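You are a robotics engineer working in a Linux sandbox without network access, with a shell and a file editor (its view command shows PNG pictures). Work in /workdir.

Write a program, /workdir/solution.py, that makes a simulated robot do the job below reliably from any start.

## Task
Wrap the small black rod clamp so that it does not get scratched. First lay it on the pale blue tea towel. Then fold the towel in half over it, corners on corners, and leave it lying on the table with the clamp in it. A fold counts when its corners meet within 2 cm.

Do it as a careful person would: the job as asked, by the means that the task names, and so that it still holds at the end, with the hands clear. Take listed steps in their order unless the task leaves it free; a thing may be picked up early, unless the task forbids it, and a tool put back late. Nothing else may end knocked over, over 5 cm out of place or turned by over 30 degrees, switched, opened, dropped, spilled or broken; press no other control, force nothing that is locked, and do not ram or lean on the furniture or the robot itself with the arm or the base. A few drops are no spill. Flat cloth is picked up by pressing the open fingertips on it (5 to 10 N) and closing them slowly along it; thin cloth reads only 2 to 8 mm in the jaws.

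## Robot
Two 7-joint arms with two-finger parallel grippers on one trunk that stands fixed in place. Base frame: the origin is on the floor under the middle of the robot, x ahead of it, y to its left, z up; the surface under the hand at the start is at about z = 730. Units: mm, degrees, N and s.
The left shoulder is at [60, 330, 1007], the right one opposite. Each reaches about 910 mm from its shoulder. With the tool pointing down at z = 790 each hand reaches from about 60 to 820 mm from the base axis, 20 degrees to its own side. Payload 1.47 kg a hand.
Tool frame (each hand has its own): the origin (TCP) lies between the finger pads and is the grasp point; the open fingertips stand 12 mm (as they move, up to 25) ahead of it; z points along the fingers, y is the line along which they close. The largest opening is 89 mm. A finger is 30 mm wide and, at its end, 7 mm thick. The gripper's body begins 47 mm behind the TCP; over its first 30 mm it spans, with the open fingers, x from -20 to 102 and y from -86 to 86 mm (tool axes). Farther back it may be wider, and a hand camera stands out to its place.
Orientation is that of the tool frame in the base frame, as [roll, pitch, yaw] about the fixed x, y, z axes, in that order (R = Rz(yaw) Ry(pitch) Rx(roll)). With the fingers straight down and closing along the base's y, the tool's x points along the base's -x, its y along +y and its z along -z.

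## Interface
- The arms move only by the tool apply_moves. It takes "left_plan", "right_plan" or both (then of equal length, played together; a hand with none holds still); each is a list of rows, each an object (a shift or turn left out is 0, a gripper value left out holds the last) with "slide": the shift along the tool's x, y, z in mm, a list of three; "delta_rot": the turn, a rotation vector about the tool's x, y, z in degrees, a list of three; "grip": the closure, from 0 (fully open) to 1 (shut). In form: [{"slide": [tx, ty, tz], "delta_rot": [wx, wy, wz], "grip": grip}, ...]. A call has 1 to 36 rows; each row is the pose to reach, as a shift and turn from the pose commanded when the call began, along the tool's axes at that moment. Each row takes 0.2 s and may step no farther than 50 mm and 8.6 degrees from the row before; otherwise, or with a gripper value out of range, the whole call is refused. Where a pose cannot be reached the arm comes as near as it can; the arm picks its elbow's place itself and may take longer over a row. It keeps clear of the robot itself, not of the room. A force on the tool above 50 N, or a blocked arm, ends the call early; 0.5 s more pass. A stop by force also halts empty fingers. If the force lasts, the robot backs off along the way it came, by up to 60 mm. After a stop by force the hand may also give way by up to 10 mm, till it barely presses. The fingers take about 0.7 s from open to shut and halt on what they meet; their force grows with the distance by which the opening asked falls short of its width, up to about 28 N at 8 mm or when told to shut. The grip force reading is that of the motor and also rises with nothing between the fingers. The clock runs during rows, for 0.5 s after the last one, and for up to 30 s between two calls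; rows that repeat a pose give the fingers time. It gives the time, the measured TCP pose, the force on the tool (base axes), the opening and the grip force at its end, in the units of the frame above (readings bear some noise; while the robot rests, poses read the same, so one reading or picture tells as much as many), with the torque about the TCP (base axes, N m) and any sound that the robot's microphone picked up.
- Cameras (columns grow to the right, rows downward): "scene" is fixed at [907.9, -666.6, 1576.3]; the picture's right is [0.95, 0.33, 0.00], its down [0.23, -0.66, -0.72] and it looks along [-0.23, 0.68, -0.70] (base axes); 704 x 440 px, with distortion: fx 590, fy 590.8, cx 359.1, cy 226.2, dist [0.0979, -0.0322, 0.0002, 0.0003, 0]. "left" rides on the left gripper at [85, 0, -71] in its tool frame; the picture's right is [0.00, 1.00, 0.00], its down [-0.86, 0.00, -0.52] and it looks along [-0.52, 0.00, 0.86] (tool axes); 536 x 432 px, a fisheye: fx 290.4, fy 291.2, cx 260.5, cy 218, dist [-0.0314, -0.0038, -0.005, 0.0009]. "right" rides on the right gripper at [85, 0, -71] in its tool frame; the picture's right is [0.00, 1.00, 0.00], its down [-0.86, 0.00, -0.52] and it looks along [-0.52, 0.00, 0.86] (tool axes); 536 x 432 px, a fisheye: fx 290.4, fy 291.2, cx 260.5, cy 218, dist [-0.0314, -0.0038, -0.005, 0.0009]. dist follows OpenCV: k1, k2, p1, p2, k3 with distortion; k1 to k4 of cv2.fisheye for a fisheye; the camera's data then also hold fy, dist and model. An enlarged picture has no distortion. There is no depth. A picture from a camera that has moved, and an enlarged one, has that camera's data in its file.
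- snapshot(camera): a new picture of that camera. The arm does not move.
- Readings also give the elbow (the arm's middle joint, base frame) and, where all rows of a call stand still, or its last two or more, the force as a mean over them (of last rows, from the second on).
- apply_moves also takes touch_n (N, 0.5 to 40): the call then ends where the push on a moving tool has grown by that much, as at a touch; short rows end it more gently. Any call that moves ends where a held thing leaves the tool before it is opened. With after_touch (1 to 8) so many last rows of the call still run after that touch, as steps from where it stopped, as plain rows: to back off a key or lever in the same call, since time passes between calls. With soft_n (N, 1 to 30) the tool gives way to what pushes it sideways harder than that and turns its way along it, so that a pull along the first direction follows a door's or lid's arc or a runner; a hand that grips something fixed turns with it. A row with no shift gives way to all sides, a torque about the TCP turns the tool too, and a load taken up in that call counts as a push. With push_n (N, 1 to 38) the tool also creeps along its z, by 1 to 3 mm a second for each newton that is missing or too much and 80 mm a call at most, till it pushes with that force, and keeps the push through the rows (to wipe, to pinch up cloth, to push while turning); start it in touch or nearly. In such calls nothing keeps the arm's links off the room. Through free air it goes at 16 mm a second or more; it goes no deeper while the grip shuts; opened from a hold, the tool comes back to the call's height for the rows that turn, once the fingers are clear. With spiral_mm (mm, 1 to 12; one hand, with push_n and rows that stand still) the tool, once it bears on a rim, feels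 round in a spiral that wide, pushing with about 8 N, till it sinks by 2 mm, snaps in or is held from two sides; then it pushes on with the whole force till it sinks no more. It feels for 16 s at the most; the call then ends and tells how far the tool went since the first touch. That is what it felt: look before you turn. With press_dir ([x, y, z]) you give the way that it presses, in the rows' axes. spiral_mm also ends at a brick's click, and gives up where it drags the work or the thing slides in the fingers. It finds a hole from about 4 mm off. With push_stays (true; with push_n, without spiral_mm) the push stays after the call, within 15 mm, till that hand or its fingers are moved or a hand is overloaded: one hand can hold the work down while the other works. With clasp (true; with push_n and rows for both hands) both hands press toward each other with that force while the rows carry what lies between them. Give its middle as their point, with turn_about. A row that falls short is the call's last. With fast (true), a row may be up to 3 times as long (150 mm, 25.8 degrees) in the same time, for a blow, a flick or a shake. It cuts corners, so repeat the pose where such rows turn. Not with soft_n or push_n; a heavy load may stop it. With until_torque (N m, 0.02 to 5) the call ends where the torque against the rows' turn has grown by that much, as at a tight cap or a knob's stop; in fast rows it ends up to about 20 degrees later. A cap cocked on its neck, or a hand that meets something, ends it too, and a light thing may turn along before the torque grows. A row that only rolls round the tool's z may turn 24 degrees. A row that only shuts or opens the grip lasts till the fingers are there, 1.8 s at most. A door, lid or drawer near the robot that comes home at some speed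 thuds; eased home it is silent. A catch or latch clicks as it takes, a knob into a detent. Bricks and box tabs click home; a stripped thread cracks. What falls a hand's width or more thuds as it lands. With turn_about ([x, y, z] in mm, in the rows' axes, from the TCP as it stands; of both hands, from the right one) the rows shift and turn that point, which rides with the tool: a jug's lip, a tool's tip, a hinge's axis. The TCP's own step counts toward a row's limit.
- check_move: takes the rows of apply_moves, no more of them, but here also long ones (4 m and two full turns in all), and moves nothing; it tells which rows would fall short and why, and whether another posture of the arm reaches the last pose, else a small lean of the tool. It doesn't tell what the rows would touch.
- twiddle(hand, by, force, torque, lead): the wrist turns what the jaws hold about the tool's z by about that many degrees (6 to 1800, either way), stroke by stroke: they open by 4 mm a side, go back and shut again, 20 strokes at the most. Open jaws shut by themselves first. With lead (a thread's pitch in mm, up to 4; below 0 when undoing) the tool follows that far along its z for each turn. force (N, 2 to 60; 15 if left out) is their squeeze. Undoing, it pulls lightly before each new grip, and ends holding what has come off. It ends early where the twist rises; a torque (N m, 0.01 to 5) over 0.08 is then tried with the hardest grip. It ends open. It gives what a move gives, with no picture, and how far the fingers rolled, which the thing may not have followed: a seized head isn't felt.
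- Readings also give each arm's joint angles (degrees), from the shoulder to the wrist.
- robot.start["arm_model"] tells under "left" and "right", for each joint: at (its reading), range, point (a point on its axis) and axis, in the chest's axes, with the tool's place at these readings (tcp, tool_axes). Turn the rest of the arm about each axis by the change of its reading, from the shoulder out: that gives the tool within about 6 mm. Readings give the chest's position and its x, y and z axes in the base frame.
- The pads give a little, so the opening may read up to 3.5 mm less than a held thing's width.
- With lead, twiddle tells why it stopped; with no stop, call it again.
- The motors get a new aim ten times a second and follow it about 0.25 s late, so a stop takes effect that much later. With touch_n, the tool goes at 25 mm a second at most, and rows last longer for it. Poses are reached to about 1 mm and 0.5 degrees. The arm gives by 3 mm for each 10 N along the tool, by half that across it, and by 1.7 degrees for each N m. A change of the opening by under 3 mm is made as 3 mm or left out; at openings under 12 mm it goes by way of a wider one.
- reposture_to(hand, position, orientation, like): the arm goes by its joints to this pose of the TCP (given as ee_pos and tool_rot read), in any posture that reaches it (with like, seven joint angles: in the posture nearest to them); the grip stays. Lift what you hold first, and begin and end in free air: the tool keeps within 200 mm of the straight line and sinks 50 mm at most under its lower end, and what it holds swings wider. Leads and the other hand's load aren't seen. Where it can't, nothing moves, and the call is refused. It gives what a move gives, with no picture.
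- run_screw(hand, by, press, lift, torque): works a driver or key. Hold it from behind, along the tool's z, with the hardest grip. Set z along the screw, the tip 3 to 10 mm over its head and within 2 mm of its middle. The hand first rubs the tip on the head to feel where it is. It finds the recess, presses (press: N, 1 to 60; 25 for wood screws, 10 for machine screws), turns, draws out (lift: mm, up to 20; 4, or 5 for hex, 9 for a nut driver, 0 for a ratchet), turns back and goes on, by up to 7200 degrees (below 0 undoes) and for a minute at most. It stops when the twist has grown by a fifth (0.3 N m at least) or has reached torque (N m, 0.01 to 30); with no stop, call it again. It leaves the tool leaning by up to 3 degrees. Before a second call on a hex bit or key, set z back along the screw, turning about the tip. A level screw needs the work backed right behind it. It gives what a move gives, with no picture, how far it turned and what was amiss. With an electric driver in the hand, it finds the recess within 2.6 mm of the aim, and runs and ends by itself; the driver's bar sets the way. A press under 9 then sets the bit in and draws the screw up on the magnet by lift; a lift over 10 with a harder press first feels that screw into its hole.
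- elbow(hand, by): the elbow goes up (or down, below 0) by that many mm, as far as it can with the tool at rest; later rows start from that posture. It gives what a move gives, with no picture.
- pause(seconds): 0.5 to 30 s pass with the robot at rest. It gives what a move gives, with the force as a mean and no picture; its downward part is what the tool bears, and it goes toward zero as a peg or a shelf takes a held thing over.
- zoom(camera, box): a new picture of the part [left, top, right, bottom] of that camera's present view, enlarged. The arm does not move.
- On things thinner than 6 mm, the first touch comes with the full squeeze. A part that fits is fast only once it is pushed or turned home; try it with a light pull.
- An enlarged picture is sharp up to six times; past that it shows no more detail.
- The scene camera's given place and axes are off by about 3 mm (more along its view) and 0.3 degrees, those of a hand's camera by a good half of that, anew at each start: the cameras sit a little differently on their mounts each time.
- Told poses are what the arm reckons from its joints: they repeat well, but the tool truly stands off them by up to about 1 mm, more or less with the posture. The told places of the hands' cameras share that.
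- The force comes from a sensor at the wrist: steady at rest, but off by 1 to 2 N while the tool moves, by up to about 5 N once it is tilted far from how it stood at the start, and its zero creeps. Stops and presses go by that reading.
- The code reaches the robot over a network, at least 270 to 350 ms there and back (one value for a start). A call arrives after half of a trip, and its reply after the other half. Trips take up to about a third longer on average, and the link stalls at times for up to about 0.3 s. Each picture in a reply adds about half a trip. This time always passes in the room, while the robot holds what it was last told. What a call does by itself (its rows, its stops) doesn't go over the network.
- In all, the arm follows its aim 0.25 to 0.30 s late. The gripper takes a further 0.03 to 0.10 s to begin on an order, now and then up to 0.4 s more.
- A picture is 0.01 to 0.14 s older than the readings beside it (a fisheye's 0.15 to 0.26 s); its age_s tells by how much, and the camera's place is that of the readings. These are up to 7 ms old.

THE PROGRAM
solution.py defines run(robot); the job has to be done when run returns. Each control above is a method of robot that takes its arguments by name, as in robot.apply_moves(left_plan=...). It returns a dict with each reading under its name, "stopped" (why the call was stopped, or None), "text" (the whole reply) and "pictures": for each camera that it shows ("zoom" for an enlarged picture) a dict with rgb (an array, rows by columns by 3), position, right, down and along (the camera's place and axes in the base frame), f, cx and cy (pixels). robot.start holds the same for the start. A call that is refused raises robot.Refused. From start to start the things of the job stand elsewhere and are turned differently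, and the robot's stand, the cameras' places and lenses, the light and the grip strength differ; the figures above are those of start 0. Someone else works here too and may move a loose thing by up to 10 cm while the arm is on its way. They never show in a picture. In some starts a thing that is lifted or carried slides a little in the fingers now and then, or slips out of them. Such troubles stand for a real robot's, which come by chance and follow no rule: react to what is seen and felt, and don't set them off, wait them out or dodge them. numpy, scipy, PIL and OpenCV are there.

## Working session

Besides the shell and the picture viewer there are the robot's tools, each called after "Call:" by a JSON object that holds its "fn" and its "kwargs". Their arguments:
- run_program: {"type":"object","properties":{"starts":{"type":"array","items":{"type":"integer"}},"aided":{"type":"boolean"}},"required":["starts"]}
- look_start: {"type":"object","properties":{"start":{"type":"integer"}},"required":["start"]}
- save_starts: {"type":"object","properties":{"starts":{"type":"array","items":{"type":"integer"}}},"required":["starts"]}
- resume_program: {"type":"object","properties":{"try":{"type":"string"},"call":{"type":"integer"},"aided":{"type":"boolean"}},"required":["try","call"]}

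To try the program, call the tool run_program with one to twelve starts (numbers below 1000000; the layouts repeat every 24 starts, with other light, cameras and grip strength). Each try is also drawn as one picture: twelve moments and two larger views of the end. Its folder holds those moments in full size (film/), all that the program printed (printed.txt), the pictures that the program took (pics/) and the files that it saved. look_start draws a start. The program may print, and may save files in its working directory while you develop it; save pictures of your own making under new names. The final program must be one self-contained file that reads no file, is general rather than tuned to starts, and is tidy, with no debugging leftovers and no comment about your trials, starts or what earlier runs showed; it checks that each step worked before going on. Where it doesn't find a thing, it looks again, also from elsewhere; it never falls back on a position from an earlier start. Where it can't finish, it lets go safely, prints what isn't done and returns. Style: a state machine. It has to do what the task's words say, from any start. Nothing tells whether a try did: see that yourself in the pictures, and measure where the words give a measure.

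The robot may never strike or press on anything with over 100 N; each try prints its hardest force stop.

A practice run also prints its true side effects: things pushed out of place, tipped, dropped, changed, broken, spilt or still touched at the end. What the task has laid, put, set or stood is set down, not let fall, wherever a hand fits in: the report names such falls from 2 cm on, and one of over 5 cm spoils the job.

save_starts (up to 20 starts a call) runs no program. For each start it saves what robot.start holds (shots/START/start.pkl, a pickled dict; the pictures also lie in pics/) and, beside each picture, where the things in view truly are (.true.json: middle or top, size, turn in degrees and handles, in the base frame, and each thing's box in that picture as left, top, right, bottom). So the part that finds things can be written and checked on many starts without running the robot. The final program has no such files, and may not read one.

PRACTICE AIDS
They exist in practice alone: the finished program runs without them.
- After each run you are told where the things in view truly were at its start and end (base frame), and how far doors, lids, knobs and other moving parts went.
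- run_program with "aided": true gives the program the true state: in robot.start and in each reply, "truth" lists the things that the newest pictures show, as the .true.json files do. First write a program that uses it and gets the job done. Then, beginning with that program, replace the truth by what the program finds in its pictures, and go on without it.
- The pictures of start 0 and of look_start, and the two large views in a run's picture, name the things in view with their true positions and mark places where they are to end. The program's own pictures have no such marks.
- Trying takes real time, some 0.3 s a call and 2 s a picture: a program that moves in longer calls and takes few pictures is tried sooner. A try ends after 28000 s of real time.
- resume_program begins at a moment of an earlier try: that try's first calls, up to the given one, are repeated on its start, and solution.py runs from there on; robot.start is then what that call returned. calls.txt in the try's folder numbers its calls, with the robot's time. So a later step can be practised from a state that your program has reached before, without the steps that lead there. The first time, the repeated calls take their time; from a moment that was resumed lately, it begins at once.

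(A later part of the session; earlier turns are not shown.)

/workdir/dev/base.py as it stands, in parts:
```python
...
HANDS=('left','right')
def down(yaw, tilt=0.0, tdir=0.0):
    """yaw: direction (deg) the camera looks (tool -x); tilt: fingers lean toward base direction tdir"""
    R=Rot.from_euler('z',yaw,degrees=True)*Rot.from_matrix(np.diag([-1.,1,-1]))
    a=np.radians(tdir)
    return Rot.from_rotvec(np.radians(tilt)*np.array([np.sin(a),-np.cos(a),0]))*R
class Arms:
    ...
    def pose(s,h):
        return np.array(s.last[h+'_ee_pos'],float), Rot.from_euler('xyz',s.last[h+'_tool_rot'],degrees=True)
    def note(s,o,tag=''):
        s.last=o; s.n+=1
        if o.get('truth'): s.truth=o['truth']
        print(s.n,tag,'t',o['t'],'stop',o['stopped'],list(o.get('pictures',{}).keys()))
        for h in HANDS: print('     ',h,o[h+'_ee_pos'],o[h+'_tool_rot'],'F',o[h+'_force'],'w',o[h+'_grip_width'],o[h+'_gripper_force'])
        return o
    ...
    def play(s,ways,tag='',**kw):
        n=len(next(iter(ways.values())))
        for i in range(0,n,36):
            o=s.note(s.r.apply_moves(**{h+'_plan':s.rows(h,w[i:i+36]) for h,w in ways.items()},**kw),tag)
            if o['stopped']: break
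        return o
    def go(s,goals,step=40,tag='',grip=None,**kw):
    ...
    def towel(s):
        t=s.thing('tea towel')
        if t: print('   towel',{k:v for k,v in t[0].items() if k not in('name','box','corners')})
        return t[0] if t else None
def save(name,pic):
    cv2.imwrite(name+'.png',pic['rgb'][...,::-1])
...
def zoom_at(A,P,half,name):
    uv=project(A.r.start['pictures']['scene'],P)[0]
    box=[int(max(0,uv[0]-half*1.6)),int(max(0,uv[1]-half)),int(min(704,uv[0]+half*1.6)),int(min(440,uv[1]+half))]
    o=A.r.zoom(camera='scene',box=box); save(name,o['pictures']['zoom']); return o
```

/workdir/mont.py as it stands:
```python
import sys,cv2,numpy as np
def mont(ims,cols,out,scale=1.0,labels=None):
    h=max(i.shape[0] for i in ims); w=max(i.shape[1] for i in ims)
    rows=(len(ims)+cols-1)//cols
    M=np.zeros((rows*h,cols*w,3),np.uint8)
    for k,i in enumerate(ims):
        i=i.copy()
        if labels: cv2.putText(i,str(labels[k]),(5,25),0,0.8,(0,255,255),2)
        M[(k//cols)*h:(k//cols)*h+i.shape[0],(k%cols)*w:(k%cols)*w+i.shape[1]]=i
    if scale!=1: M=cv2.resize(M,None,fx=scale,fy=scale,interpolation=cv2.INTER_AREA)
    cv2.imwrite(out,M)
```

Call:
{"fn": "run_program", "kwargs": {"starts": [3], "aided": true}}

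```text
start 3: the program ran to its end; ended at 23 s after 9 calls; force stops 0; side effects: tea towel is still touched; picture: runs/004_start3/film.png
truly, at the start (base frame, mm): rod clamp middle [763.0, 228.0, 742.0], turned 135.0 degrees; tea towel middle [649.0, -1.0, 731.0], its own corners [[778.0, 179.0, 731.0], [480.0, 129.0, 731.0], [525.0, -172.0, 731.0], [823.0, -121.0, 731.0]], 100% lying open; tea table top top [765.0, 350.0, 730.0], turned -90.0 degrees; mug middle [506.0, 380.0, 777.0], turned -140.0 degrees; mug middle [686.0, 450.0, 777.0], turned -100.0 degrees; mug middle [536.0, 550.0, 777.0], turned 180.0 degrees
truly, at the end (base frame, mm): rod clamp middle [763.0, 228.0, 742.0], turned 135.0 degrees; tea towel middle [639.0, 10.0, 738.0], its own corners [[781.0, 179.0, 731.0], [533.0, 127.0, 766.0], [501.0, -140.0, 731.0], [799.0, -124.0, 731.0]], 98% lying open; tea table top top [765.0, 350.0, 730.0], turned -90.0 degrees; mug middle [506.0, 380.0, 777.0], turned -140.0 degrees; mug middle [686.0, 450.0, 777.0], turned -100.0 degrees; mug middle [536.0, 550.0, 777.0], turned 180.0 degrees
4]
left_force: [-1.3, 1.2, 8.0]
left_mean force: [-0.81, 0.77, 5.1]
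left_wrist_torque: [-0.01, 0.03, 0.01]
left_grip_width: 44.4
left_gripper_force: 0.7
left_joint angles: [65.8, 32.1, -39.0, 121.2, 33.4, 37.8, -166.5]
left_elbow: [167.9, 170.0, 1232.9]
right_ee_pos: [536.1, -140.5, 755.5]
right_tool_rot: [180.0, 0.1, -170.4]
right_force: [-0.9, 0.5, 6.2]
right_mean force: [-0.85, 0.22, 4.85]
right_wrist_torque: [-0.03, 0.0, 0.0]
right_grip_width: 44.0
right_gripper_force: 0.8
right_joint angles: [34.3, 28.0, -12.7, 118.7, 10.6, 34.2, -175.3]
right_elbow: [217.0, -236.9, 1242.0]
left joints allow a turn about the tool's z of: [70.0, -360.0]
right joints allow a turn about the tool's z of: [360.0, -50.0]
chest position: [-0.3, -0.2, 1007.1]
chest axes: [[1.0, 0.0, 0.0003], [0.0, 1.0, 0.0], [-0.0003, 0.0, 1.0]]
4 close t 18.9 stop None []
      left [500.3, 102.5, 756.4] [-179.7, 0.1, -170.6] F [-0.9, -0.4, 7.0] w 2.0 14.1
      right [536.9, -140.4, 755.9] [180.0, 0.2, -170.1] F [-1.4, 0.6, 8.2] w 0.0 23.7
t: 18.9
left_ee_pos: [500.3, 102.5, 756.4]
left_tool_rot: [-179.7, 0.1, -170.6]
left_force: [-0.9, -0.4, 7.0]
left_mean force: [-0.62, -0.37, 7.05]
left_wrist_torque: [-0.05, 0.0, -0.02]
left_grip_width: 2.0
left_gripper_force: 14.1
left_joint angles: [65.6, 31.8, -38.7, 121.3, 33.2, 37.5, -166.5]
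left_elbow: [167.9, 171.1, 1234.0]
right_ee_pos: [536.9, -140.4, 755.9]
right_tool_rot: [180.0, 0.2, -170.1]
right_force: [-1.4, 0.6, 8.2]
right_mean force: [-0.77, 0.63, 7.09]
right_wrist_torque: [-0.03, 0.05, 0.01]
right_grip_width: 0.0
right_gripper_force: 23.7
right_joint angles: [33.9, 27.9, -12.3, 118.6, 10.2, 34.2, -175.3]
right_elbow: [218.0, -237.8, 1242.1]
left joints allow a turn about the tool's z of: [70.0, -360.0]
right joints allow a turn about the tool's z of: [360.0, -50.0]
chest position: [-0.3, -0.2, 1007.1]
chest axes: [[1.0, 0.0, 0.0003], [0.0, 1.0, 0.0], [-0.0003, 0.0, 1.0]]
   towel {'centre': [642.0, 2.0, 731.0], 'top_z': 745.0, 'own_corners': [[776.0, 177.0, 731.0], [488.0, 107.0, 730.0], [526.0, -149.0, 730.0], [807.0, -126.0, 731.0]], 'lies_open': 1.0}
5 lift t 21.8 stop None []
      left [513.8, 107.0, 812.7] [179.7, -0.3, -170.1] F [-0.1, 0.3, -0.1] w 2.0 13.5
      right [550.5, -139.5, 811.5] [-179.9, -0.1, -170.7] F [-0.2, 0.2, -0.5] w 0.0 22.3
   towel {'centre': [639.0, 10.0, 738.0], 'top_z': 804.0, 'own_corners': [[781.0, 179.0, 731.0], [533.0, 127.0, 766.0], [501.0, -140.0, 731.0], [799.0, -124.0, 731.0]], 'lies_open': 0.98}
```

```bash
cd /workdir; ls runs/004_start3 runs/004_start3/*/; head -c 3500 runs/004_start3/printed.txt | tail -c 2300; cat runs/004_start3/calls.txt | cut -c1-200; python3 -c "
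from mont import *
import glob
f=sorted(glob.glob('runs/004_start3/**/z?.png',recursive=True));print(f, cv2.imread(f[0]).shape)
mont([cv2.imread(x) for x in f],2,'v/a.png',1)"
```

```text
runs/004_start3:
calls.txt
film
film.png
pics
printed.txt
solution.py
z0.png
z1.png
z2.png
z3.png

runs/004_start3/film/:
00_0s.png
01_0s.png
02_7s.png
03_7s.png
04_7s.png
05_7s.png
06_19s.png
07_19s.png
08_19s.png
09_19s.png
10_23s.png
11_23s.png

runs/004_start3/pics/:
000_left.json
000_left.png
000_right.json
000_right.png
000_scene.json
000_scene.png
001_zoom.json
001_zoom.png
008_zoom.json
008_zoom.png
010_zoom.json
010_zoom.png
011_zoom.json
011_zoom.png
823.0, -121.0, 731.0]], 'lies_open': 1.0}
1 above t 2.5 stop None []
      left [499.7, 104.0, 850.7] [179.9, 0.2, -170.4] F [-0.2, 0.5, 0.1] w 44.4 0.1
      right [535.1, -141.9, 851.0] [-180.0, 0.1, -170.4] F [0.1, -0.6, 0.1] w 44.0 0.0
2 near t 4.1 stop None []
      left [498.9, 104.6, 763.5] [-180.0, -0.4, -170.4] F [-0.4, 0.2, 0.6] w 44.4 0.1
      right [534.7, -141.1, 763.7] [-179.9, -0.1, -170.5] F [-0.2, -0.1, 0.1] w 44.0 0.1
3 press t 7.0 stop None []
      left [500.0, 103.6, 755.2] [-179.9, -0.2, -170.4] F [-1.3, 1.2, 8.0] w 44.4 0.7
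      right [536.1, -140.5, 755.5] [180.0, 0.1, -170.4] F [-0.9, 0.5, 6.2] w 44.0 0.8
t: 7.0
left_ee_pos: [500.0, 103.6, 755.2]
left_tool_rot: [-179.9, -0.2, -170.4]
left_force: [-1.3, 1.2, 8.0]
left_mean force: [-0.81, 0.77, 5.1]
left_wrist_torque: [-0.01, 0.03, 0.01]
left_grip_width: 44.4
left_gripper_force: 0.7
left_joint angles: [65.8, 32.1, -39.0, 121.2, 33.4, 37.8, -166.5]
left_elbow: [167.9, 170.0, 1232.9]
right_ee_pos: [536.1, -140.5, 755.5]
right_tool_rot: [180.0, 0.1, -170.4]
right_force: [-0.9, 0.5, 6.2]
right_mean force: [-0.85, 0.22, 4.85]
right_wrist_torque: [-0.03, 0.0, 0.0]
right_grip_width: 44.0
right_gripper_force: 0.8
right_joint angles: [34.3, 28.0, -12.7, 118.7, 10.6, 34.2, -175.3]
right_elbow: [217.0, -236.9, 1242.0]
left joints allow a turn about the tool's z of: [70.0, -360.0]
right joints allow a turn about the tool's z of: [360.0, -50.0]
chest position: [-0.3, -0.2, 1007.1]
chest axes: [[1.0, 0.0, 0.0003], [0.0, 1.0, 0.0], [-0.0003, 0.0, 1.0]]
4 close t 18.9 stop None []
      left [500.3, 102.5, 756.4] [-179.7, 0.1, -170.6] F [-0.9, -0.4, 7.0] w 2.0 14.1
      right [536.9, -140.4, 755.9] [180.0, 0.2, -170.1] F [-1.4, 0.6, 8.2] w 0.0 23.7
t: 18.9
left_ee_pos: [500.3, 102.5, 756.4]
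left_tool_rot: [-179.7, 0.1, -170.6]
left_force: [-0.9, -0.4, 7.0]
left_mean force: [-0.62, -0.37, 7.05]
left_wrist_torque: [-0.05, 0.0, -0.02]
left_grip_width: 2.0
left_gripper_force: 14.1
left_joint angles: [65.6, 31.8, -38.7, 121.3, 33.2, 37.5, -166.5]
left_elbow: [167.9, 171.1, 1234.0]
right_ee_pos: [536.9, -140.4, 755.9]
right_tool_rot: [180.0, 0.2, -170.1]
right_force: [-1.4, 0.6, 8.2]
right_mean force: [-0.77, 0.63, 7.09]
right_wrist_torque: [-0.03, 0.05, 0.01]
right_grip_width: 0.0
right_gripper_force: 23.1 0.3 s zoom
2 2.5 s apply_moves
3 4.1 s apply_moves
4 7.0 s apply_moves
5 18.9 s apply_moves
6 19.3 s zoom
7 21.8 s apply_moves
8 22.2 s zoom
9 22.8 s zoom
['runs/004_start3/z0.png', 'runs/004_start3/z1.png', 'runs/004_start3/z2.png', 'runs/004_start3/z3.png'] (442, 704, 3)
```

View /workdir/v/a.png

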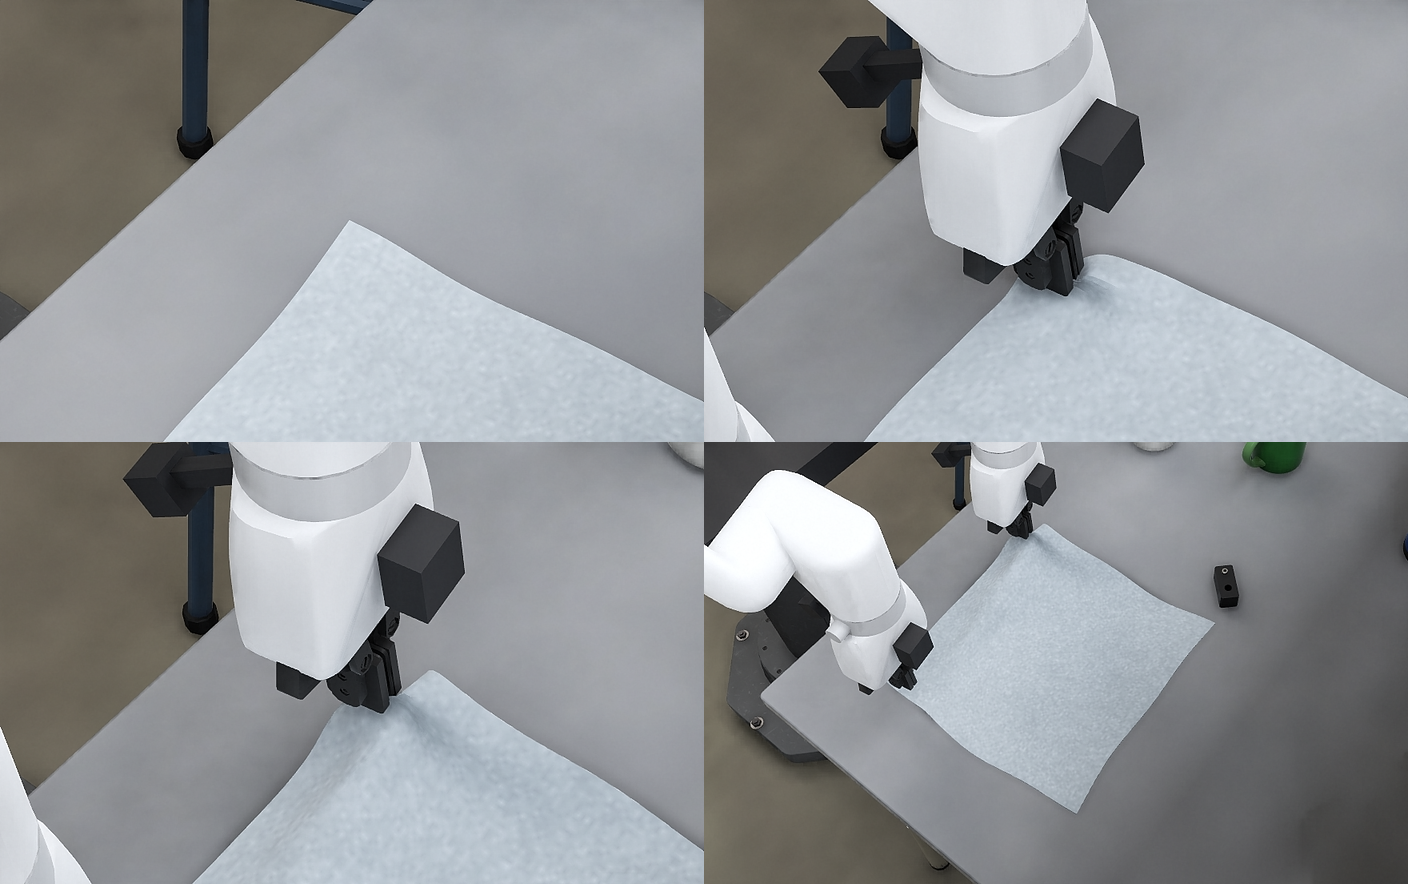

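View /workdir/runs/004_start3/film.png

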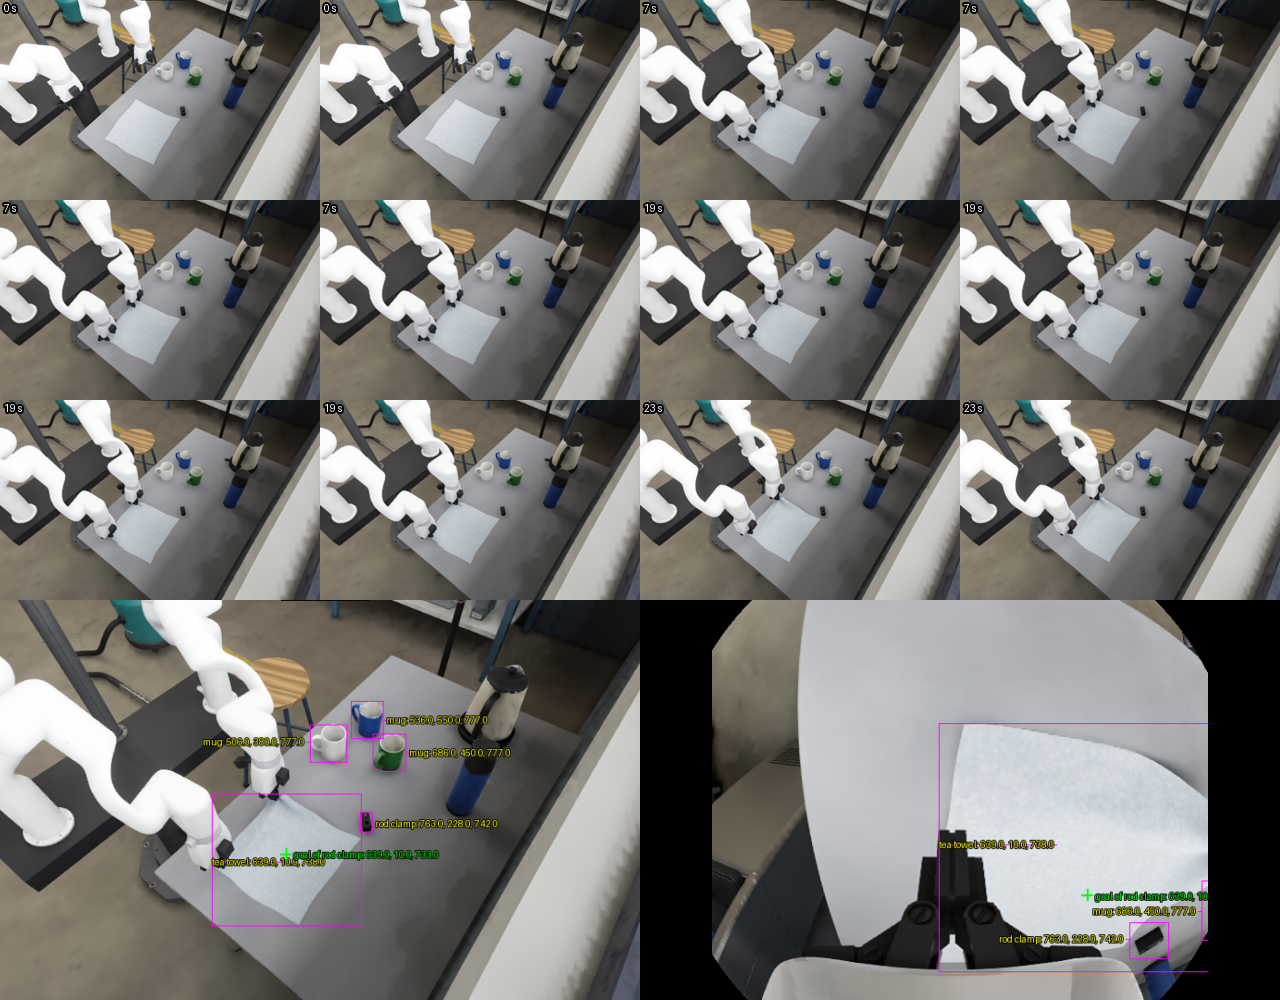

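```bash
cd /workdir; cat > dev/mk.py <<'E'
import sys,pickle,glob,os
ids={}
for d in glob.glob('shots/*'):
    s=pickle.load(open(d+'/start.pkl','rb'))
    ids[tuple(round(float(x),1) for x in s['pictures']['scene']['position'])]=int(os.path.basename(d))
src='IDS=%r\n'%ids+'def start_id(robot): return IDS.get(tuple(round(float(x),1) for x in robot.start["pictures"]["scene"]["position"]))\n'
for f in sys.argv[1:]: src+=open(f).read()+'\n'
open('solution.py','w').write(src)
E
cat > dev/e2.py <<'E'
# variant: (yaw offset left, yaw offset right, inset u, inset v, opening)
VAR={2:(0,0,15,35,60),6:(45,-45,22,22,44),12:(-45,45,28,28,50),13:(90,90,12,16,40),7:(90,90,25,16,40),9:(90,90,3,16,50)}
def run(robot):
    A=Arms(robot)
    yl,yr,iu,iv,op=VAR[start_id(robot)]
    print('variant',VAR[start_id(robot)])
    C=np.array(A.towel()['corners'])
    c=C.mean(0)
    near=sorted(C,key=lambda p:p[0])[:2]; far=sorted(C,key=lambda p:p[0])[2:]
    N=dict(zip(('right','left'),sorted(near,key=lambda p:p[1]))); F=dict(zip(('right','left'),sorted(far,key=lambda p:p[1])))
    u=(F['left']+F['right']-N['left']-N['right']); u/=np.linalg.norm(u); v=np.array([-u[1],u[0],0]); yaw=np.degrees(np.arctan2(u[1],u[0]))
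    sg={'left':-1,'right':1}
    G={h:N[h]+u*iu+v*sg[h]*iv for h in HANDS}
    Y={'left':yaw+yl,'right':yaw+yr}
    R={h:down(Y[h]) for h in HANDS}
    g0=1-op/89
    A.go({h:(G[h]+[0,0,200],down(yaw)) for h in HANDS},grip=g0,tag='above')
    for h in HANDS:
        try:
            o=A.note(robot.reposture_to(hand=h,position=[float(x) for x in G[h]+[0,0,160]],orientation=[float(x) for x in R[h].as_euler('xyz',degrees=True)]),'repost')
            print(o[h+'_joint angles'])
        except robot.Refused as e: print('refused',e)
    A.go({h:(G[h]+[0,0,30],R[h]) for h in HANDS},tag='near')
    for h in HANDS:
        o=A.play({h:[(*A.pose(h),None)]*8},push_n=7,tag='press')
        o=A.play({h:[(*A.pose(h),g) for g in list(np.linspace(g0,1,8))+[1,1]]},push_n=7,tag='close')
    robot.snapshot(camera='scene')
    def look(tag):
        o=zoom_at(A,c+[0,0,30],100,tag); A.truth=o['truth']; A.towel()
    look('z0')
    A.go({h:(A.pose(h)[0]+u*15+[0,0,60],R[h]) for h in HANDS},step=10,tag='lift')
    look('z1')
    for h in HANDS: save('h_'+h,robot.snapshot(camera=h)['pictures'][h])
    P0={h:A.pose(h)[0] for h in HANDS}
    E={h:F[h]+v*sg[h]*iv-u*5 for h in HANDS}
    ways={h:[] for h in HANDS}
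    for s in np.linspace(0,1,25)[1:]:
        for h in HANDS:
            p=P0[h]+(E[h]-P0[h])*s; p[2]=P0[h][2]*(1-s)+(731+35)*s+70*np.sin(np.pi*s)
            ways[h].append((p,down(Y[h],15*s*s,0 if h=='left' else 10),None))
    A.play(ways,'carry')
    look('z2')
    A.play({h:[(*A.pose(h),g) for g in np.linspace(1,0.6,6)] for h in HANDS},'open')
    A.go({h:(A.pose(h)[0]+[-30,0,150],A.pose(h)[1]) for h in HANDS},step=15,tag='up')
    A.go({h:(A.pose(h)[0]+[-250,-50*sg[h],80],A.pose(h)[1]) for h in HANDS},step=45,tag='away')
    look('z3')
    K=np.array(A.towel()['own_corners']); print('RESULT',K[1]-K[0],K[2]-K[3])
E
python3 dev/mk.py dev/base.py dev/e2.py
```

```text
(no output)
```

Call:
{"fn": "run_program", "kwargs": {"starts": [2,6,12,13,7,9], "aided": true}}

```text
start 2: the program ran to its end; ended at 45 s after 20 calls; force stops 0; side effects: none; picture: runs/005_start2/film.png
truly, at the start (base frame, mm): rod clamp middle [347.0, 319.0, 742.0], turned 28.0 degrees; tea towel middle [549.0, -51.0, 731.0], its own corners [[678.0, 129.0, 731.0], [380.0, 79.0, 731.0], [425.0, -222.0, 731.0], [723.0, -171.0, 731.0]], 100% lying open; tea table top top [665.0, 300.0, 730.0], turned -90.0 degrees; mug middle [470.0, 369.0, 777.0], turned -140.0 degrees; mug middle [650.0, 439.0, 777.0], turned -100.0 degrees; mug middle [500.0, 539.0, 777.0], turned 180.0 degrees
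truly, at the end (base frame, mm): rod clamp middle [347.0, 319.0, 742.0], turned 28.0 degrees; tea towel middle [680.0, -17.0, 735.0], its own corners [[673.0, 127.0, 731.0], [668.0, 121.0, 734.0], [698.0, -148.0, 745.0], [693.0, -175.0, 731.0]], 48% lying open; tea table top top [665.0, 300.0, 730.0], turned -90.0 degrees; mug middle [470.0, 369.0, 777.0], turned -140.0 degrees
.6] F [-0.7, -0.2, 7.0] w 2.8 21.6
      right [434.2, -185.1, 761.8] [-180.0, 0.2, -170.4] F [-0.2, 0.0, 0.1] w 60.0 0.1
7 press t 19.7 stop None []
      left [402.0, 45.2, 756.2] [-180.0, 0.2, -170.6] F [-0.5, -0.3, 6.8] w 2.8 22.3
      right [434.9, -183.3, 751.6] [179.5, 0.4, -170.3] F [-1.4, 0.7, 7.1] w 60.8 2.0
8 close t 24.6 stop None []
      left [402.4, 43.1, 756.2] [-179.7, 0.3, -170.9] F [0.5, -4.4, 5.1] w 2.8 22.2
      right [435.6, -180.6, 756.2] [179.5, 0.8, -170.1] F [-1.0, 6.1, 6.7] w 2.8 25.9
   towel {'centre': [533.0, -50.0, 732.0], 'top_z': 749.0, 'own_corners': [[675.0, 117.0, 731.0], [386.0, 56.0, 731.0], [421.0, -183.0, 746.0], [682.0, -187.0, 731.0]], 'lies_open': 0.94}
9 lift t 27.8 stop None []
      left [415.5, 46.2, 813.7] [-179.8, 0.1, -170.3] F [0.4, -5.3, 0.0] w 2.8 21.8
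      right [449.2, -179.0, 812.2] [-179.9, -0.3, -170.1] F [-0.9, 5.6, -0.2] w 3.2 25.8
   towel {'centre': [535.0, -49.0, 753.0], 'top_z': 806.0, 'own_corners': [[671.0, 117.0, 731.0], [401.0, 46.0, 770.0], [435.0, -181.0, 802.0], [680.0, -188.0, 731.0]], 'lies_open': 0.88}
10 carry t 35.1 stop None []
      left [678.0, 91.8, 763.9] [-177.7, 14.4, -170.5] F [0.5, -6.1, 0.5] w 2.8 22.1
      right [711.4, -135.8, 764.1] [179.7, 14.7, -170.4] F [-1.0, 6.2, 0.1] w 3.2 25.3
   towel {'centre': [679.0, -23.0, 736.0], 'top_z': 761.0, 'own_corners': [[676.0, 121.0, 731.0], [667.0, 106.0, 733.0], [700.0, -138.0, 750.0], [689.0, -180.0, 731.0]], 'lies_open': 0.46}
11 open t 38.7 stop None []
      left [678.0, 98.7, 762.9] [-178.0, 14.3, -169.7] F [-0.4, 0.1, 0.0] w 36.0 0.1
      right [713.2, -142.9, 763.8] [-179.8, 14.4, -170.7] F [-0.1, 0.3, -0.1] w 35.2 0.1
12 up t 41.8 stop None []
      left [647.9, 98.6, 913.2] [-178.0, 14.3, -169.8] F [-0.1, 0.3, 0.2] w 36.0 0.0
      right [681.5, -144.0, 913.7] [-179.8, 14.6, -170.7] F [0.1, 0.1, -0.4] w 35.2 0.0
13 away t 44.0 stop None []
      left [397.3, 148.9, 991.6] [-178.0, 14.4, -169.8] F [-0.1, 0.3, 0.5] w 36.0 0.1
      right [431.5, -192.9, 993.9] [-179.8, 14.8, -170.7] F [0.2, 0.1, 0.2] w 35.2 0.0
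   towel {'centre': [680.0, -17.0, 735.0], 'top_z': 757.0, 'own_corners': [[673.0, 127.0, 731.0], [668.0, 121.0, 734.0], [698.0, -148.0, 745.0], [693.0, -175.0, 731.0]], 'lies_open': 0.48}
   towel {'centre': [680.0, -17.0, 735.0], 'top_z': 757.0, 'own_corners': [[673.0, 127.0, 731.0], [668.0, 121.0, 734.0], [698.0, -148.0, 745.0], [693.0, -175.0, 731.0]], 'lies_open': 0.48}
RESULT [-5. -6.  3.] [ 5. 27. 14.]

start 6: the program ran to its end; ended at 45 s after 20 calls; force stops 0; side effects: none; picture: runs/005_start6/film.png
truly, at the start (base frame, mm): rod clamp middle [436.0, 205.0, 742.0], turned 155.0 degrees; tea towel middle [549.0, -1.0, 731.0], its own corners [[678.0, 179.0, 731.0], [380.0, 129.0, 731.0], [425.0, -172.0, 731.0], [723.0, -121.0, 731.0]], 100% lying open; tea table top top [665.0, 350.0, 730.0], turned -90.0 degrees; mug middle [569.0, 380.0, 777.0], turned -140.0 degrees; mug middle [599.0, 550.0, 777.0], turned 180.0 degrees; mug middle [749.0, 450.0, 777.0], turned -100.0 degrees; flask cup middle [850.0, 450.0, 962.0], turned -90.0 degrees; vacuum flask middle [850.0, 450.0, 856.0], turned -90.0 degrees
truly, at the end (base frame, mm): rod clamp middle [436.0, 205.0, 742.0], turned 155.0 degrees; tea towel middle [651.0, 34.0, 735.0], its own corners [[702.0, 187.0, 731.0], [671.0, 174.0, 734.0], [700.0, -113.0, 752.0], [687.0, -115.0, 731.0]], 48% lying open; tea table top top [665.0, 350.0, 730.0], turned -90.0 degrees; mug middle [569.0, 380.0, 777.0], turned -140.0 degrees
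5, 0.1, -125.5] F [0.1, -0.2, 5.5] w 2.5 27.5
      right [443.3, -147.0, 760.7] [180.0, 0.1, 144.5] F [0.3, -0.1, -0.2] w 44.0 0.0
7 press t 15.7 stop None []
      left [406.2, 110.1, 756.2] [-179.5, 0.1, -125.5] F [0.3, -0.2, 5.5] w 2.5 27.8
      right [444.5, -146.4, 754.9] [179.9, 0.1, 144.6] F [-1.2, -0.6, 6.4] w 44.5 1.1
8 close t 20.0 stop None []
      left [406.0, 109.4, 756.3] [-179.4, 0.1, -125.6] F [0.3, -1.7, 5.1] w 2.5 28.1
      right [444.8, -144.1, 756.3] [179.4, -0.2, 145.0] F [0.5, 2.5, 6.3] w 1.7 28.4
   towel {'centre': [529.0, 0.0, 731.0], 'top_z': 744.0, 'own_corners': [[662.0, 176.0, 731.0], [399.0, 114.0, 730.0], [422.0, -140.0, 731.0], [697.0, -126.0, 731.0]], 'lies_open': 1.0}
9 lift t 23.5 stop None []
      left [420.0, 113.7, 813.2] [179.5, -0.3, -125.2] F [-0.1, -0.6, 0.1] w 2.5 27.7
      right [458.0, -143.9, 811.4] [-179.6, -0.1, 144.3] F [-0.2, 0.4, -0.9] w 1.7 28.5
   towel {'centre': [534.0, 2.0, 746.0], 'top_z': 801.0, 'own_corners': [[664.0, 175.0, 731.0], [415.0, 117.0, 777.0], [436.0, -145.0, 778.0], [695.0, -127.0, 731.0]], 'lies_open': 0.93}
10 carry t 31.0 stop None []
      left [676.8, 157.4, 765.6] [-167.8, 9.0, -124.3] F [-0.1, -0.5, 0.3] w 2.5 27.5
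      right [715.0, -100.0, 766.0] [169.5, 10.6, 143.6] F [1.0, 0.4, 0.0] w 1.7 28.1
   towel {'centre': [651.0, 34.0, 735.0], 'top_z': 757.0, 'own_corners': [[701.0, 187.0, 731.0], [678.0, 163.0, 734.0], [700.0, -98.0, 733.0], [688.0, -115.0, 731.0]], 'lies_open': 0.46}
11 open t 38.7 stop None []
      left [676.5, 157.4, 765.8] [-167.8, 9.0, -124.3] F [-0.1, 0.0, 0.1] w 35.3 0.1
      right [714.4, -100.2, 765.8] [169.6, 10.6, 143.6] F [1.0, 0.2, -0.5] w 35.6 0.1
12 up t 41.9 stop None []
      left [647.4, 157.4, 915.8] [-167.8, 9.0, -124.3] F [0.1, -0.1, -0.1] w 35.3 0.0
      right [684.1, -100.2, 915.7] [169.5, 10.7, 143.7] F [0.8, 0.1, -0.4] w 35.6 0.0
13 away t 44.1 stop None []
      left [397.8, 208.1, 996.7] [-167.7, 9.0, -124.3] F [0.2, 0.1, -0.2] w 35.3 0.1
      right [434.1, -151.4, 995.9] [169.4, 10.7, 143.7] F [0.9, 0.1, -0.1] w 35.6 0.0
   towel {'centre': [651.0, 34.0, 735.0], 'top_z': 754.0, 'own_corners': [[702.0, 187.0, 731.0], [671.0, 174.0, 734.0], [700.0, -113.0, 752.0], [687.0, -115.0, 731.0]], 'lies_open': 0.48}
   towel {'centre': [651.0, 34.0, 735.0], 'top_z': 754.0, 'own_corners': [[702.0, 187.0, 731.0], [671.0, 174.0, 734.0], [700.0, -113.0, 752.0], [687.0, -115.0, 731.0]], 'lies_open': 0.48}
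RESULT [-31. -13.   3.] [13.  2. 21.]

start 12: the program ran to its end; ended at 49 s after 20 calls; force stops 0; side effects: none; picture: runs/005_start12/film.png
truly, at the start (base frame, mm): rod clamp middle [564.0, 238.0, 742.0], turned -7.0 degrees; tea towel middle [599.0, -51.0, 731.0], its own corners [[728.0, 129.0, 731.0], [430.0, 79.0, 731.0], [475.0, -222.0, 731.0], [773.0, -171.0, 731.0]], 100% lying open; tea table top top [715.0, 300.0, 730.0], turned -90.0 degrees; mug middle [431.0, 330.0, 777.0], turned -140.0 degrees; mug middle [461.0, 500.0, 777.0], turned 180.0 degrees; mug middle [612.0, 400.0, 777.0], turned -100.0 degrees
truly, at the end (base frame, mm): rod clamp middle [564.0, 238.0, 742.0], turned -7.0 degrees; tea towel middle [706.0, -32.0, 735.0], its own corners [[697.0, 128.0, 731.0], [662.0, 109.0, 745.0], [743.0, -161.0, 734.0], [790.0, -158.0, 731.0]], 42% lying open; tea table top top [715.0, 300.0, 730.0], turned -90.0 degrees; mug middle [431.0, 330.0, 777.0], turned -140.0 degrees; mug middle [612.0, 400.0, 777.0], turned -100.0 degrees; mug middle [461.0, 500.0, 777.0], turned 180.0 degrees
44.3] F [-0.1, -0.1, 6.9] w 0.7 27.1
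      right [497.2, -190.6, 761.0] [179.9, 0.0, -125.3] F [0.2, 0.0, 0.0] w 50.0 0.0
7 press t 22.9 stop None []
      left [463.8, 54.5, 756.5] [179.6, 0.2, 144.3] F [0.0, -0.2, 6.9] w 0.7 28.4
      right [497.6, -190.3, 753.8] [179.6, 0.1, -125.2] F [-0.6, -0.5, 6.5] w 50.4 1.7
8 close t 27.3 stop None []
      left [464.0, 53.4, 756.5] [179.7, 0.3, 144.2] F [0.5, -1.6, 6.0] w 0.7 28.4
      right [498.0, -188.0, 756.2] [179.7, 0.2, -125.4] F [-0.6, 2.3, 6.1] w 2.3 27.9
   towel {'centre': [589.0, -41.0, 732.0], 'top_z': 752.0, 'own_corners': [[705.0, 140.0, 731.0], [428.0, 73.0, 737.0], [481.0, -211.0, 731.0], [751.0, -161.0, 731.0]], 'lies_open': 0.89}
9 lift t 31.1 stop None []
      left [477.6, 58.4, 813.4] [-179.9, -0.2, 144.8] F [0.0, 0.1, -0.3] w 0.7 27.4
      right [512.0, -187.5, 813.0] [-179.8, -0.2, -125.5] F [0.0, -0.1, -0.4] w 2.3 27.5
   towel {'centre': [588.0, -43.0, 747.0], 'top_z': 803.0, 'own_corners': [[705.0, 140.0, 731.0], [439.0, 72.0, 802.0], [496.0, -211.0, 788.0], [751.0, -161.0, 731.0]], 'lies_open': 0.91}
10 carry t 38.6 stop None []
      left [728.3, 100.7, 765.8] [171.1, 12.3, 143.6] F [0.2, 0.1, 0.4] w 0.7 28.1
      right [763.2, -143.8, 765.0] [-169.1, 10.4, -124.4] F [-0.6, 0.2, 0.0] w 2.3 28.0
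   towel {'centre': [710.0, -29.0, 735.0], 'top_z': 760.0, 'own_corners': [[705.0, 133.0, 731.0], [694.0, 116.0, 750.0], [754.0, -166.0, 735.0], [790.0, -159.0, 731.0]], 'lies_open': 0.42}
11 open t 42.4 stop None []
      left [727.6, 101.3, 765.3] [171.1, 12.2, 143.6] F [0.2, 0.3, -0.2] w 35.6 0.1
      right [763.0, -143.8, 765.2] [-169.1, 10.4, -124.4] F [-0.5, 0.0, 0.1] w 36.0 0.0
12 up t 45.6 stop None []
      left [697.6, 101.2, 915.2] [171.1, 12.2, 143.6] F [0.4, 0.3, -0.3] w 35.6 0.0
      right [733.3, -143.9, 915.1] [-169.1, 10.4, -124.4] F [-0.2, 0.1, -0.2] w 36.0 0.1
13 away t 48.0 stop None []
      left [447.7, 150.1, 995.5] [171.1, 12.2, 143.6] F [-0.1, 0.5, -0.1] w 35.6 0.0
      right [483.8, -195.2, 996.2] [-169.0, 10.6, -124.4] F [-0.2, 0.2, -0.4] w 36.0 0.0
   towel {'centre': [706.0, -32.0, 735.0], 'top_z': 760.0, 'own_corners': [[697.0, 128.0, 731.0], [662.0, 109.0, 745.0], [743.0, -161.0, 734.0], [790.0, -158.0, 731.0]], 'lies_open': 0.42}
   towel {'centre': [706.0, -32.0, 735.0], 'top_z': 760.0, 'own_corners': [[697.0, 128.0, 731.0], [662.0, 109.0, 745.0], [743.0, -161.0, 734.0], [790.0, -158.0, 731.0]], 'lies_open': 0.42}
RESULT [-35. -19.  14.] [-47.  -3.   3.]

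start 13: the program ran to its end; ended at 51 s after 20 calls; force stops 0; side effects: none; picture: runs/005_start13/film.png
truly, at the start (base frame, mm): rod clamp middle [401.0, 284.0, 742.0], turned -1.0 degrees; tea towel middle [599.0, -51.0, 731.0], its own corners [[728.0, 129.0, 731.0], [430.0, 79.0, 731.0], [475.0, -222.0, 731.0], [773.0, -171.0, 731.0]], 100% lying open; tea table top top [715.0, 300.0, 730.0], turned -90.0 degrees; mug middle [520.0, 299.0, 777.0], turned -140.0 degrees; mug middle [550.0, 469.0, 777.0], turned 180.0 degrees; mug middle [700.0, 369.0, 777.0], turned -100.0 degrees
truly, at the end (base frame, mm): rod clamp middle [401.0, 284.0, 742.0], turned -1.0 degrees; tea towel middle [665.0, -65.0, 735.0], its own corners [[698.0, 124.0, 731.0], [507.0, -56.0, 731.0], [750.0, -161.0, 734.0], [797.0, -163.0, 731.0]], 60% lying open; tea table top top [715.0, 300.0, 730.0], turned -90.0 degrees; mug middle [520.0, 299.0, 777.0], turned -140.0 degrees; mug middle [550.0, 469.0, 777.0], turned 180.0 degrees; mug middle [700.0, 369.0, 777.0], turned -100.0 degrees
] F [0.1, 0.2, -0.1] w 39.2 0.1
7 press t 21.9 stop None []
      left [446.0, 64.3, 755.7] [-179.7, -0.1, -80.0] F [0.4, 0.2, 6.8] w 0.0 22.8
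      right [484.7, -204.2, 755.8] [-179.8, 0.1, -80.4] F [-0.7, -0.6, 6.6] w 39.6 0.1
8 close t 26.1 stop None []
      left [446.0, 64.3, 755.7] [-179.7, -0.1, -80.0] F [0.3, 0.2, 6.8] w 0.0 22.8
      right [485.9, -204.0, 756.1] [-179.4, 0.0, -80.6] F [0.5, 0.0, 7.2] w 1.1 25.9
   towel {'centre': [578.0, -48.0, 732.0], 'top_z': 745.0, 'own_corners': [[710.0, 128.0, 731.0], [444.0, 79.0, 731.0], [481.0, -207.0, 730.0], [743.0, -174.0, 731.0]], 'lies_open': 0.98}
9 lift t 28.8 stop stopped in row 4 (left hand): the held thing left the tool; the commanded pose is now the measured one []
      left [450.6, 66.8, 777.0] [-179.9, 0.2, -80.6] F [-0.4, 0.0, -0.1] w 0.0 22.7
      right [490.1, -203.4, 778.0] [179.5, 0.0, -80.2] F [-0.1, 0.1, -0.3] w 1.1 25.6
   towel {'centre': [576.0, -48.0, 732.0], 'top_z': 755.0, 'own_corners': [[710.0, 128.0, 731.0], [415.0, 80.0, 731.0], [474.0, -208.0, 731.0], [741.0, -175.0, 731.0]], 'lies_open': 1.0}
10 carry t 36.3 stop None []
      left [725.6, 112.6, 765.7] [-165.4, -2.5, -80.6] F [-0.1, 0.4, -0.1] w 0.0 22.9
      right [765.8, -156.3, 767.9] [-164.7, 0.2, -80.3] F [-0.1, -0.3, 1.9] w 0.7 25.5
   towel {'centre': [666.0, -65.0, 736.0], 'top_z': 762.0, 'own_corners': [[698.0, 124.0, 731.0], [508.0, -55.0, 731.0], [751.0, -157.0, 734.0], [798.0, -161.0, 731.0]], 'lies_open': 0.59}
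11 open t 44.0 stop None []
      left [725.5, 112.5, 765.7] [-165.4, -2.5, -80.7] F [-0.2, 0.0, 0.1] w 35.3 0.1
      right [765.6, -156.0, 766.4] [-165.0, 0.0, -80.3] F [0.1, 0.1, 0.0] w 35.3 0.1
12 up t 47.1 stop None []
      left [695.1, 112.4, 915.3] [-165.4, -2.5, -80.7] F [0.0, 0.2, 0.0] w 35.3 0.0
      right [735.6, -156.2, 915.9] [-165.1, -0.1, -80.3] F [0.0, 0.2, -0.5] w 35.3 0.0
13 away t 50.0 stop None []
      left [445.3, 161.9, 995.5] [-165.3, -2.5, -80.7] F [-0.1, 0.0, 0.1] w 35.3 0.0
      right [485.6, -206.6, 995.7] [-165.1, 0.0, -80.3] F [0.0, 0.2, 0.1] w 35.3 0.0
   towel {'centre': [665.0, -65.0, 735.0], 'top_z': 761.0, 'own_corners': [[698.0, 124.0, 731.0], [507.0, -56.0, 731.0], [750.0, -161.0, 734.0], [797.0, -163.0, 731.0]], 'lies_open': 0.6}
   towel {'centre': [665.0, -65.0, 735.0], 'top_z': 761.0, 'own_corners': [[698.0, 124.0, 731.0], [507.0, -56.0, 731.0], [750.0, -161.0, 734.0], [797.0, -163.0, 731.0]], 'lies_open': 0.6}
RESULT [-191. -180.    0.] [-47.   2.   3.]

start 7: the program ran to its end; ended at 47 s after 20 calls; force stops 0; side effects: none; picture: runs/005_start7/film.png
truly, at the start (base frame, mm): rod clamp middle [550.0, 234.0, 742.0], turned -143.0 degrees; tea towel middle [649.0, -1.0, 731.0], its own corners [[778.0, 179.0, 731.0], [480.0, 129.0, 731.0], [525.0, -172.0, 731.0], [823.0, -121.0, 731.0]], 100% lying open; tea table top top [765.0, 350.0, 730.0], turned -90.0 degrees; mug middle [640.0, 380.0, 777.0], turned -140.0 degrees
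truly, at the end (base frame, mm): rod clamp middle [550.0, 234.0, 742.0], turned -143.0 degrees; tea towel middle [724.0, 50.0, 735.0], its own corners [[852.0, 183.0, 731.0], [754.0, 163.0, 734.0], [590.0, -25.0, 731.0], [791.0, -113.0, 731.0]], 58% lying open; tea table top top [765.0, 350.0, 730.0], turned -90.0 degrees; mug middle [640.0, 380.0, 777.0], turned -140.0 degrees; mug middle [670.0, 550.0, 777.0], turned 180.0 degrees
4] F [-0.1, 0.3, 0.1] w 39.6 0.0
7 press t 21.9 stop None []
      left [509.1, 116.3, 756.7] [-179.8, -0.3, -80.3] F [0.2, 0.0, 6.1] w 1.5 26.9
      right [547.4, -151.4, 755.9] [-180.0, 0.3, -80.4] F [-1.0, 0.6, 6.3] w 39.6 0.8
8 close t 26.2 stop None []
      left [509.1, 116.3, 756.7] [-179.8, -0.3, -80.3] F [0.1, 0.0, 6.4] w 1.5 26.7
      right [547.2, -151.7, 756.1] [-179.9, 0.3, -80.4] F [-1.1, 0.4, 6.9] w 0.0 21.8
   towel {'centre': [640.0, 4.0, 731.0], 'top_z': 747.0, 'own_corners': [[760.0, 187.0, 731.0], [502.0, 128.0, 731.0], [529.0, -165.0, 731.0], [813.0, -113.0, 731.0]], 'lies_open': 1.0}
9 lift t 28.9 stop stopped in row 3 (right hand): the held thing left the tool; the commanded pose is now the measured one []
      left [513.2, 118.3, 776.6] [179.9, -0.1, -80.3] F [-0.1, -0.1, -0.4] w 1.5 26.9
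      right [552.4, -150.8, 776.8] [180.0, 0.3, -80.5] F [0.2, 0.1, -0.2] w 0.0 21.6
   towel {'centre': [638.0, 4.0, 732.0], 'top_z': 767.0, 'own_corners': [[758.0, 188.0, 731.0], [497.0, 92.0, 734.0], [516.0, -165.0, 731.0], [813.0, -111.0, 731.0]], 'lies_open': 1.0}
10 carry t 36.9 stop None []
      left [775.6, 161.9, 767.5] [-165.1, -2.5, -80.7] F [-0.4, 0.6, 1.6] w 1.5 27.0
      right [813.6, -106.5, 767.4] [-164.6, 0.3, -80.4] F [0.6, -0.5, 0.6] w 0.0 22.1
   towel {'centre': [724.0, 50.0, 736.0], 'top_z': 760.0, 'own_corners': [[852.0, 181.0, 731.0], [762.0, 137.0, 733.0], [591.0, -25.0, 731.0], [791.0, -113.0, 731.0]], 'lies_open': 0.58}
11 open t 40.1 stop None []
      left [776.2, 162.2, 766.0] [-165.2, -2.4, -80.7] F [0.1, -0.3, 0.1] w 36.0 0.1
      right [813.6, -107.5, 766.2] [-164.8, 0.3, -80.5] F [0.7, -0.1, 0.8] w 36.0 0.2
12 up t 43.2 stop None []
      left [745.4, 163.3, 915.4] [-165.3, -2.4, -80.7] F [-0.1, -0.3, -0.3] w 36.0 0.1
      right [783.5, -108.6, 916.2] [-164.8, 0.3, -80.5] F [0.8, -0.2, 0.3] w 36.0 0.1
13 away t 46.1 stop None []
      left [495.2, 212.8, 995.2] [-165.2, -2.4, -80.7] F [0.0, -0.2, -0.1] w 36.0 0.0
      right [533.4, -157.7, 995.7] [-164.8, 0.3, -80.5] F [0.9, -0.3, 0.7] w 36.0 0.0
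   towel {'centre': [724.0, 50.0, 735.0], 'top_z': 758.0, 'own_corners': [[852.0, 183.0, 731.0], [754.0, 163.0, 734.0], [590.0, -25.0, 731.0], [791.0, -113.0, 731.0]], 'lies_open': 0.58}
   towel {'centre': [724.0, 50.0, 735.0], 'top_z': 758.0, 'own_corners': [[852.0, 183.0, 731.0], [754.0, 163.0, 734.0], [590.0, -25.0, 731.0], [791.0, -113.0, 731.0]], 'lies_open': 0.58}
RESULT [-98. -20.   3.] [-201.   88.    0.]

start 9: the program ran to its end; ended at 45 s after 20 calls; force stops 0; side effects: none; picture: runs/005_start9/film.png
truly, at the start (base frame, mm): rod clamp middle [477.0, 218.0, 742.0], turned -4.0 degrees; tea towel middle [599.0, -1.0, 731.0], its own corners [[728.0, 179.0, 731.0], [430.0, 129.0, 731.0], [475.0, -172.0, 731.0], [773.0, -121.0, 731.0]], 100% lying open; tea table top top [715.0, 350.0, 730.0], turned -90.0 degrees; mug middle [553.0, 380.0, 777.0], turned -140.0 degrees
truly, at the end (base frame, mm): rod clamp middle [477.0, 218.0, 742.0], turned -4.0 degrees; tea towel middle [666.0, -24.0, 736.0], its own corners [[695.0, 163.0, 731.0], [525.0, -67.0, 731.0], [801.0, -103.0, 739.0], [746.0, -137.0, 731.0]], 54% lying open; tea table top top [715.0, 350.0, 730.0], turned -90.0 degrees; mug middle [553.0, 380.0, 777.0], turned -140.0 degrees; mug middle [583.0, 550.0, 777.0], turned 180.0 degrees; mug middle [733.0, 450.0, 777.0], turned -100.0 degrees
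[0.0, -0.2, 0.1] w 50.0 0.0
7 press t 21.8 stop None []
      left [437.9, 112.6, 756.1] [-179.8, -0.4, -80.4] F [0.8, 0.0, 6.9] w 0.0 22.9
      right [477.0, -155.1, 753.0] [-179.5, 0.0, -80.7] F [1.3, -0.4, 7.5] w 50.8 2.2
8 close t 25.3 stop None []
      left [437.9, 112.5, 756.1] [-179.8, -0.4, -80.4] F [0.8, 0.0, 6.8] w 0.0 22.8
      right [476.4, -154.3, 757.3] [-179.8, 0.4, -80.3] F [-0.5, 0.3, 7.0] w 10.4 24.7
   towel {'centre': [578.0, -6.0, 732.0], 'top_z': 748.0, 'own_corners': [[714.0, 167.0, 731.0], [421.0, 125.0, 731.0], [473.0, -170.0, 731.0], [738.0, -136.0, 731.0]], 'lies_open': 0.98}
9 lift t 27.9 stop stopped in row 3 (left hand): the held thing left the tool; the commanded pose is now the measured one []
      left [441.4, 114.5, 776.4] [179.9, -0.2, -80.4] F [0.3, -0.1, -0.1] w 0.0 22.4
      right [480.6, -154.8, 776.7] [179.9, -0.1, -80.5] F [0.0, -0.1, 0.0] w 2.2 27.7
   towel {'centre': [569.0, -17.0, 734.0], 'top_z': 768.0, 'own_corners': [[705.0, 157.0, 731.0], [407.0, 97.0, 731.0], [490.0, -158.0, 733.0], [722.0, -147.0, 731.0]], 'lies_open': 0.92}
10 carry t 35.2 stop None []
      left [725.9, 162.5, 766.0] [-165.5, -2.5, -80.4] F [0.4, 0.0, 0.3] w 0.0 22.4
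      right [765.7, -105.6, 766.7] [-165.0, 0.3, -80.4] F [0.4, 0.1, 0.4] w 2.2 27.7
   towel {'centre': [667.0, -24.0, 737.0], 'top_z': 768.0, 'own_corners': [[695.0, 163.0, 731.0], [526.0, -67.0, 731.0], [791.0, -104.0, 735.0], [746.0, -137.0, 731.0]], 'lies_open': 0.54}
11 open t 38.2 stop None []
      left [725.5, 162.5, 766.0] [-165.3, -2.5, -80.4] F [-0.2, 0.2, 0.0] w 35.3 0.0
      right [765.2, -105.7, 766.3] [-165.0, 0.3, -80.3] F [0.1, 0.1, 0.0] w 35.3 0.1
12 up t 41.3 stop None []
      left [695.2, 163.1, 915.8] [-165.3, -2.5, -80.5] F [-0.2, 0.2, -0.4] w 35.3 0.0
      right [735.5, -105.3, 916.1] [-165.0, 0.3, -80.4] F [0.1, 0.0, -0.4] w 35.3 0.0
13 away t 44.1 stop None []
      left [445.9, 213.2, 995.5] [-165.3, -2.5, -80.5] F [-0.1, 0.2, -0.4] w 35.3 0.1
      right [486.1, -155.1, 996.1] [-165.0, 0.3, -80.4] F [-0.1, 0.3, -0.2] w 35.3 0.0
   towel {'centre': [666.0, -24.0, 736.0], 'top_z': 768.0, 'own_corners': [[695.0, 163.0, 731.0], [525.0, -67.0, 731.0], [801.0, -103.0, 739.0], [746.0, -137.0, 731.0]], 'lies_open': 0.54}
   towel {'centre': [666.0, -24.0, 736.0], 'top_z': 768.0, 'own_corners': [[695.0, 163.0, 731.0], [525.0, -67.0, 731.0], [801.0, -103.0, 739.0], [746.0, -137.0, 731.0]], 'lies_open': 0.54}
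RESULT [-170. -230.    0.] [55. 34.  8.]
```

```bash
cd /workdir; python3 -c "
from mont import *
ims=[];lab=[]
for s in (2,6,12):
    for n in ('z1','z2','z3'):
        ims.append(cv2.imread(f'runs/005_start{s}/{n}.png')); lab.append(f'{s} {n}')
mont(ims,3,'v/a.png',0.85,lab)
ims=[];lab=[]
for h in ('left','right'):
  for s in (2,6,12):
        ims.append(cv2.imread(f'runs/005_start{s}/h_{h}.png')); lab.append(f'{s} {h}')
mont(ims,3,'v/b.png',0.8,lab)"
```

```text
(no output)
```

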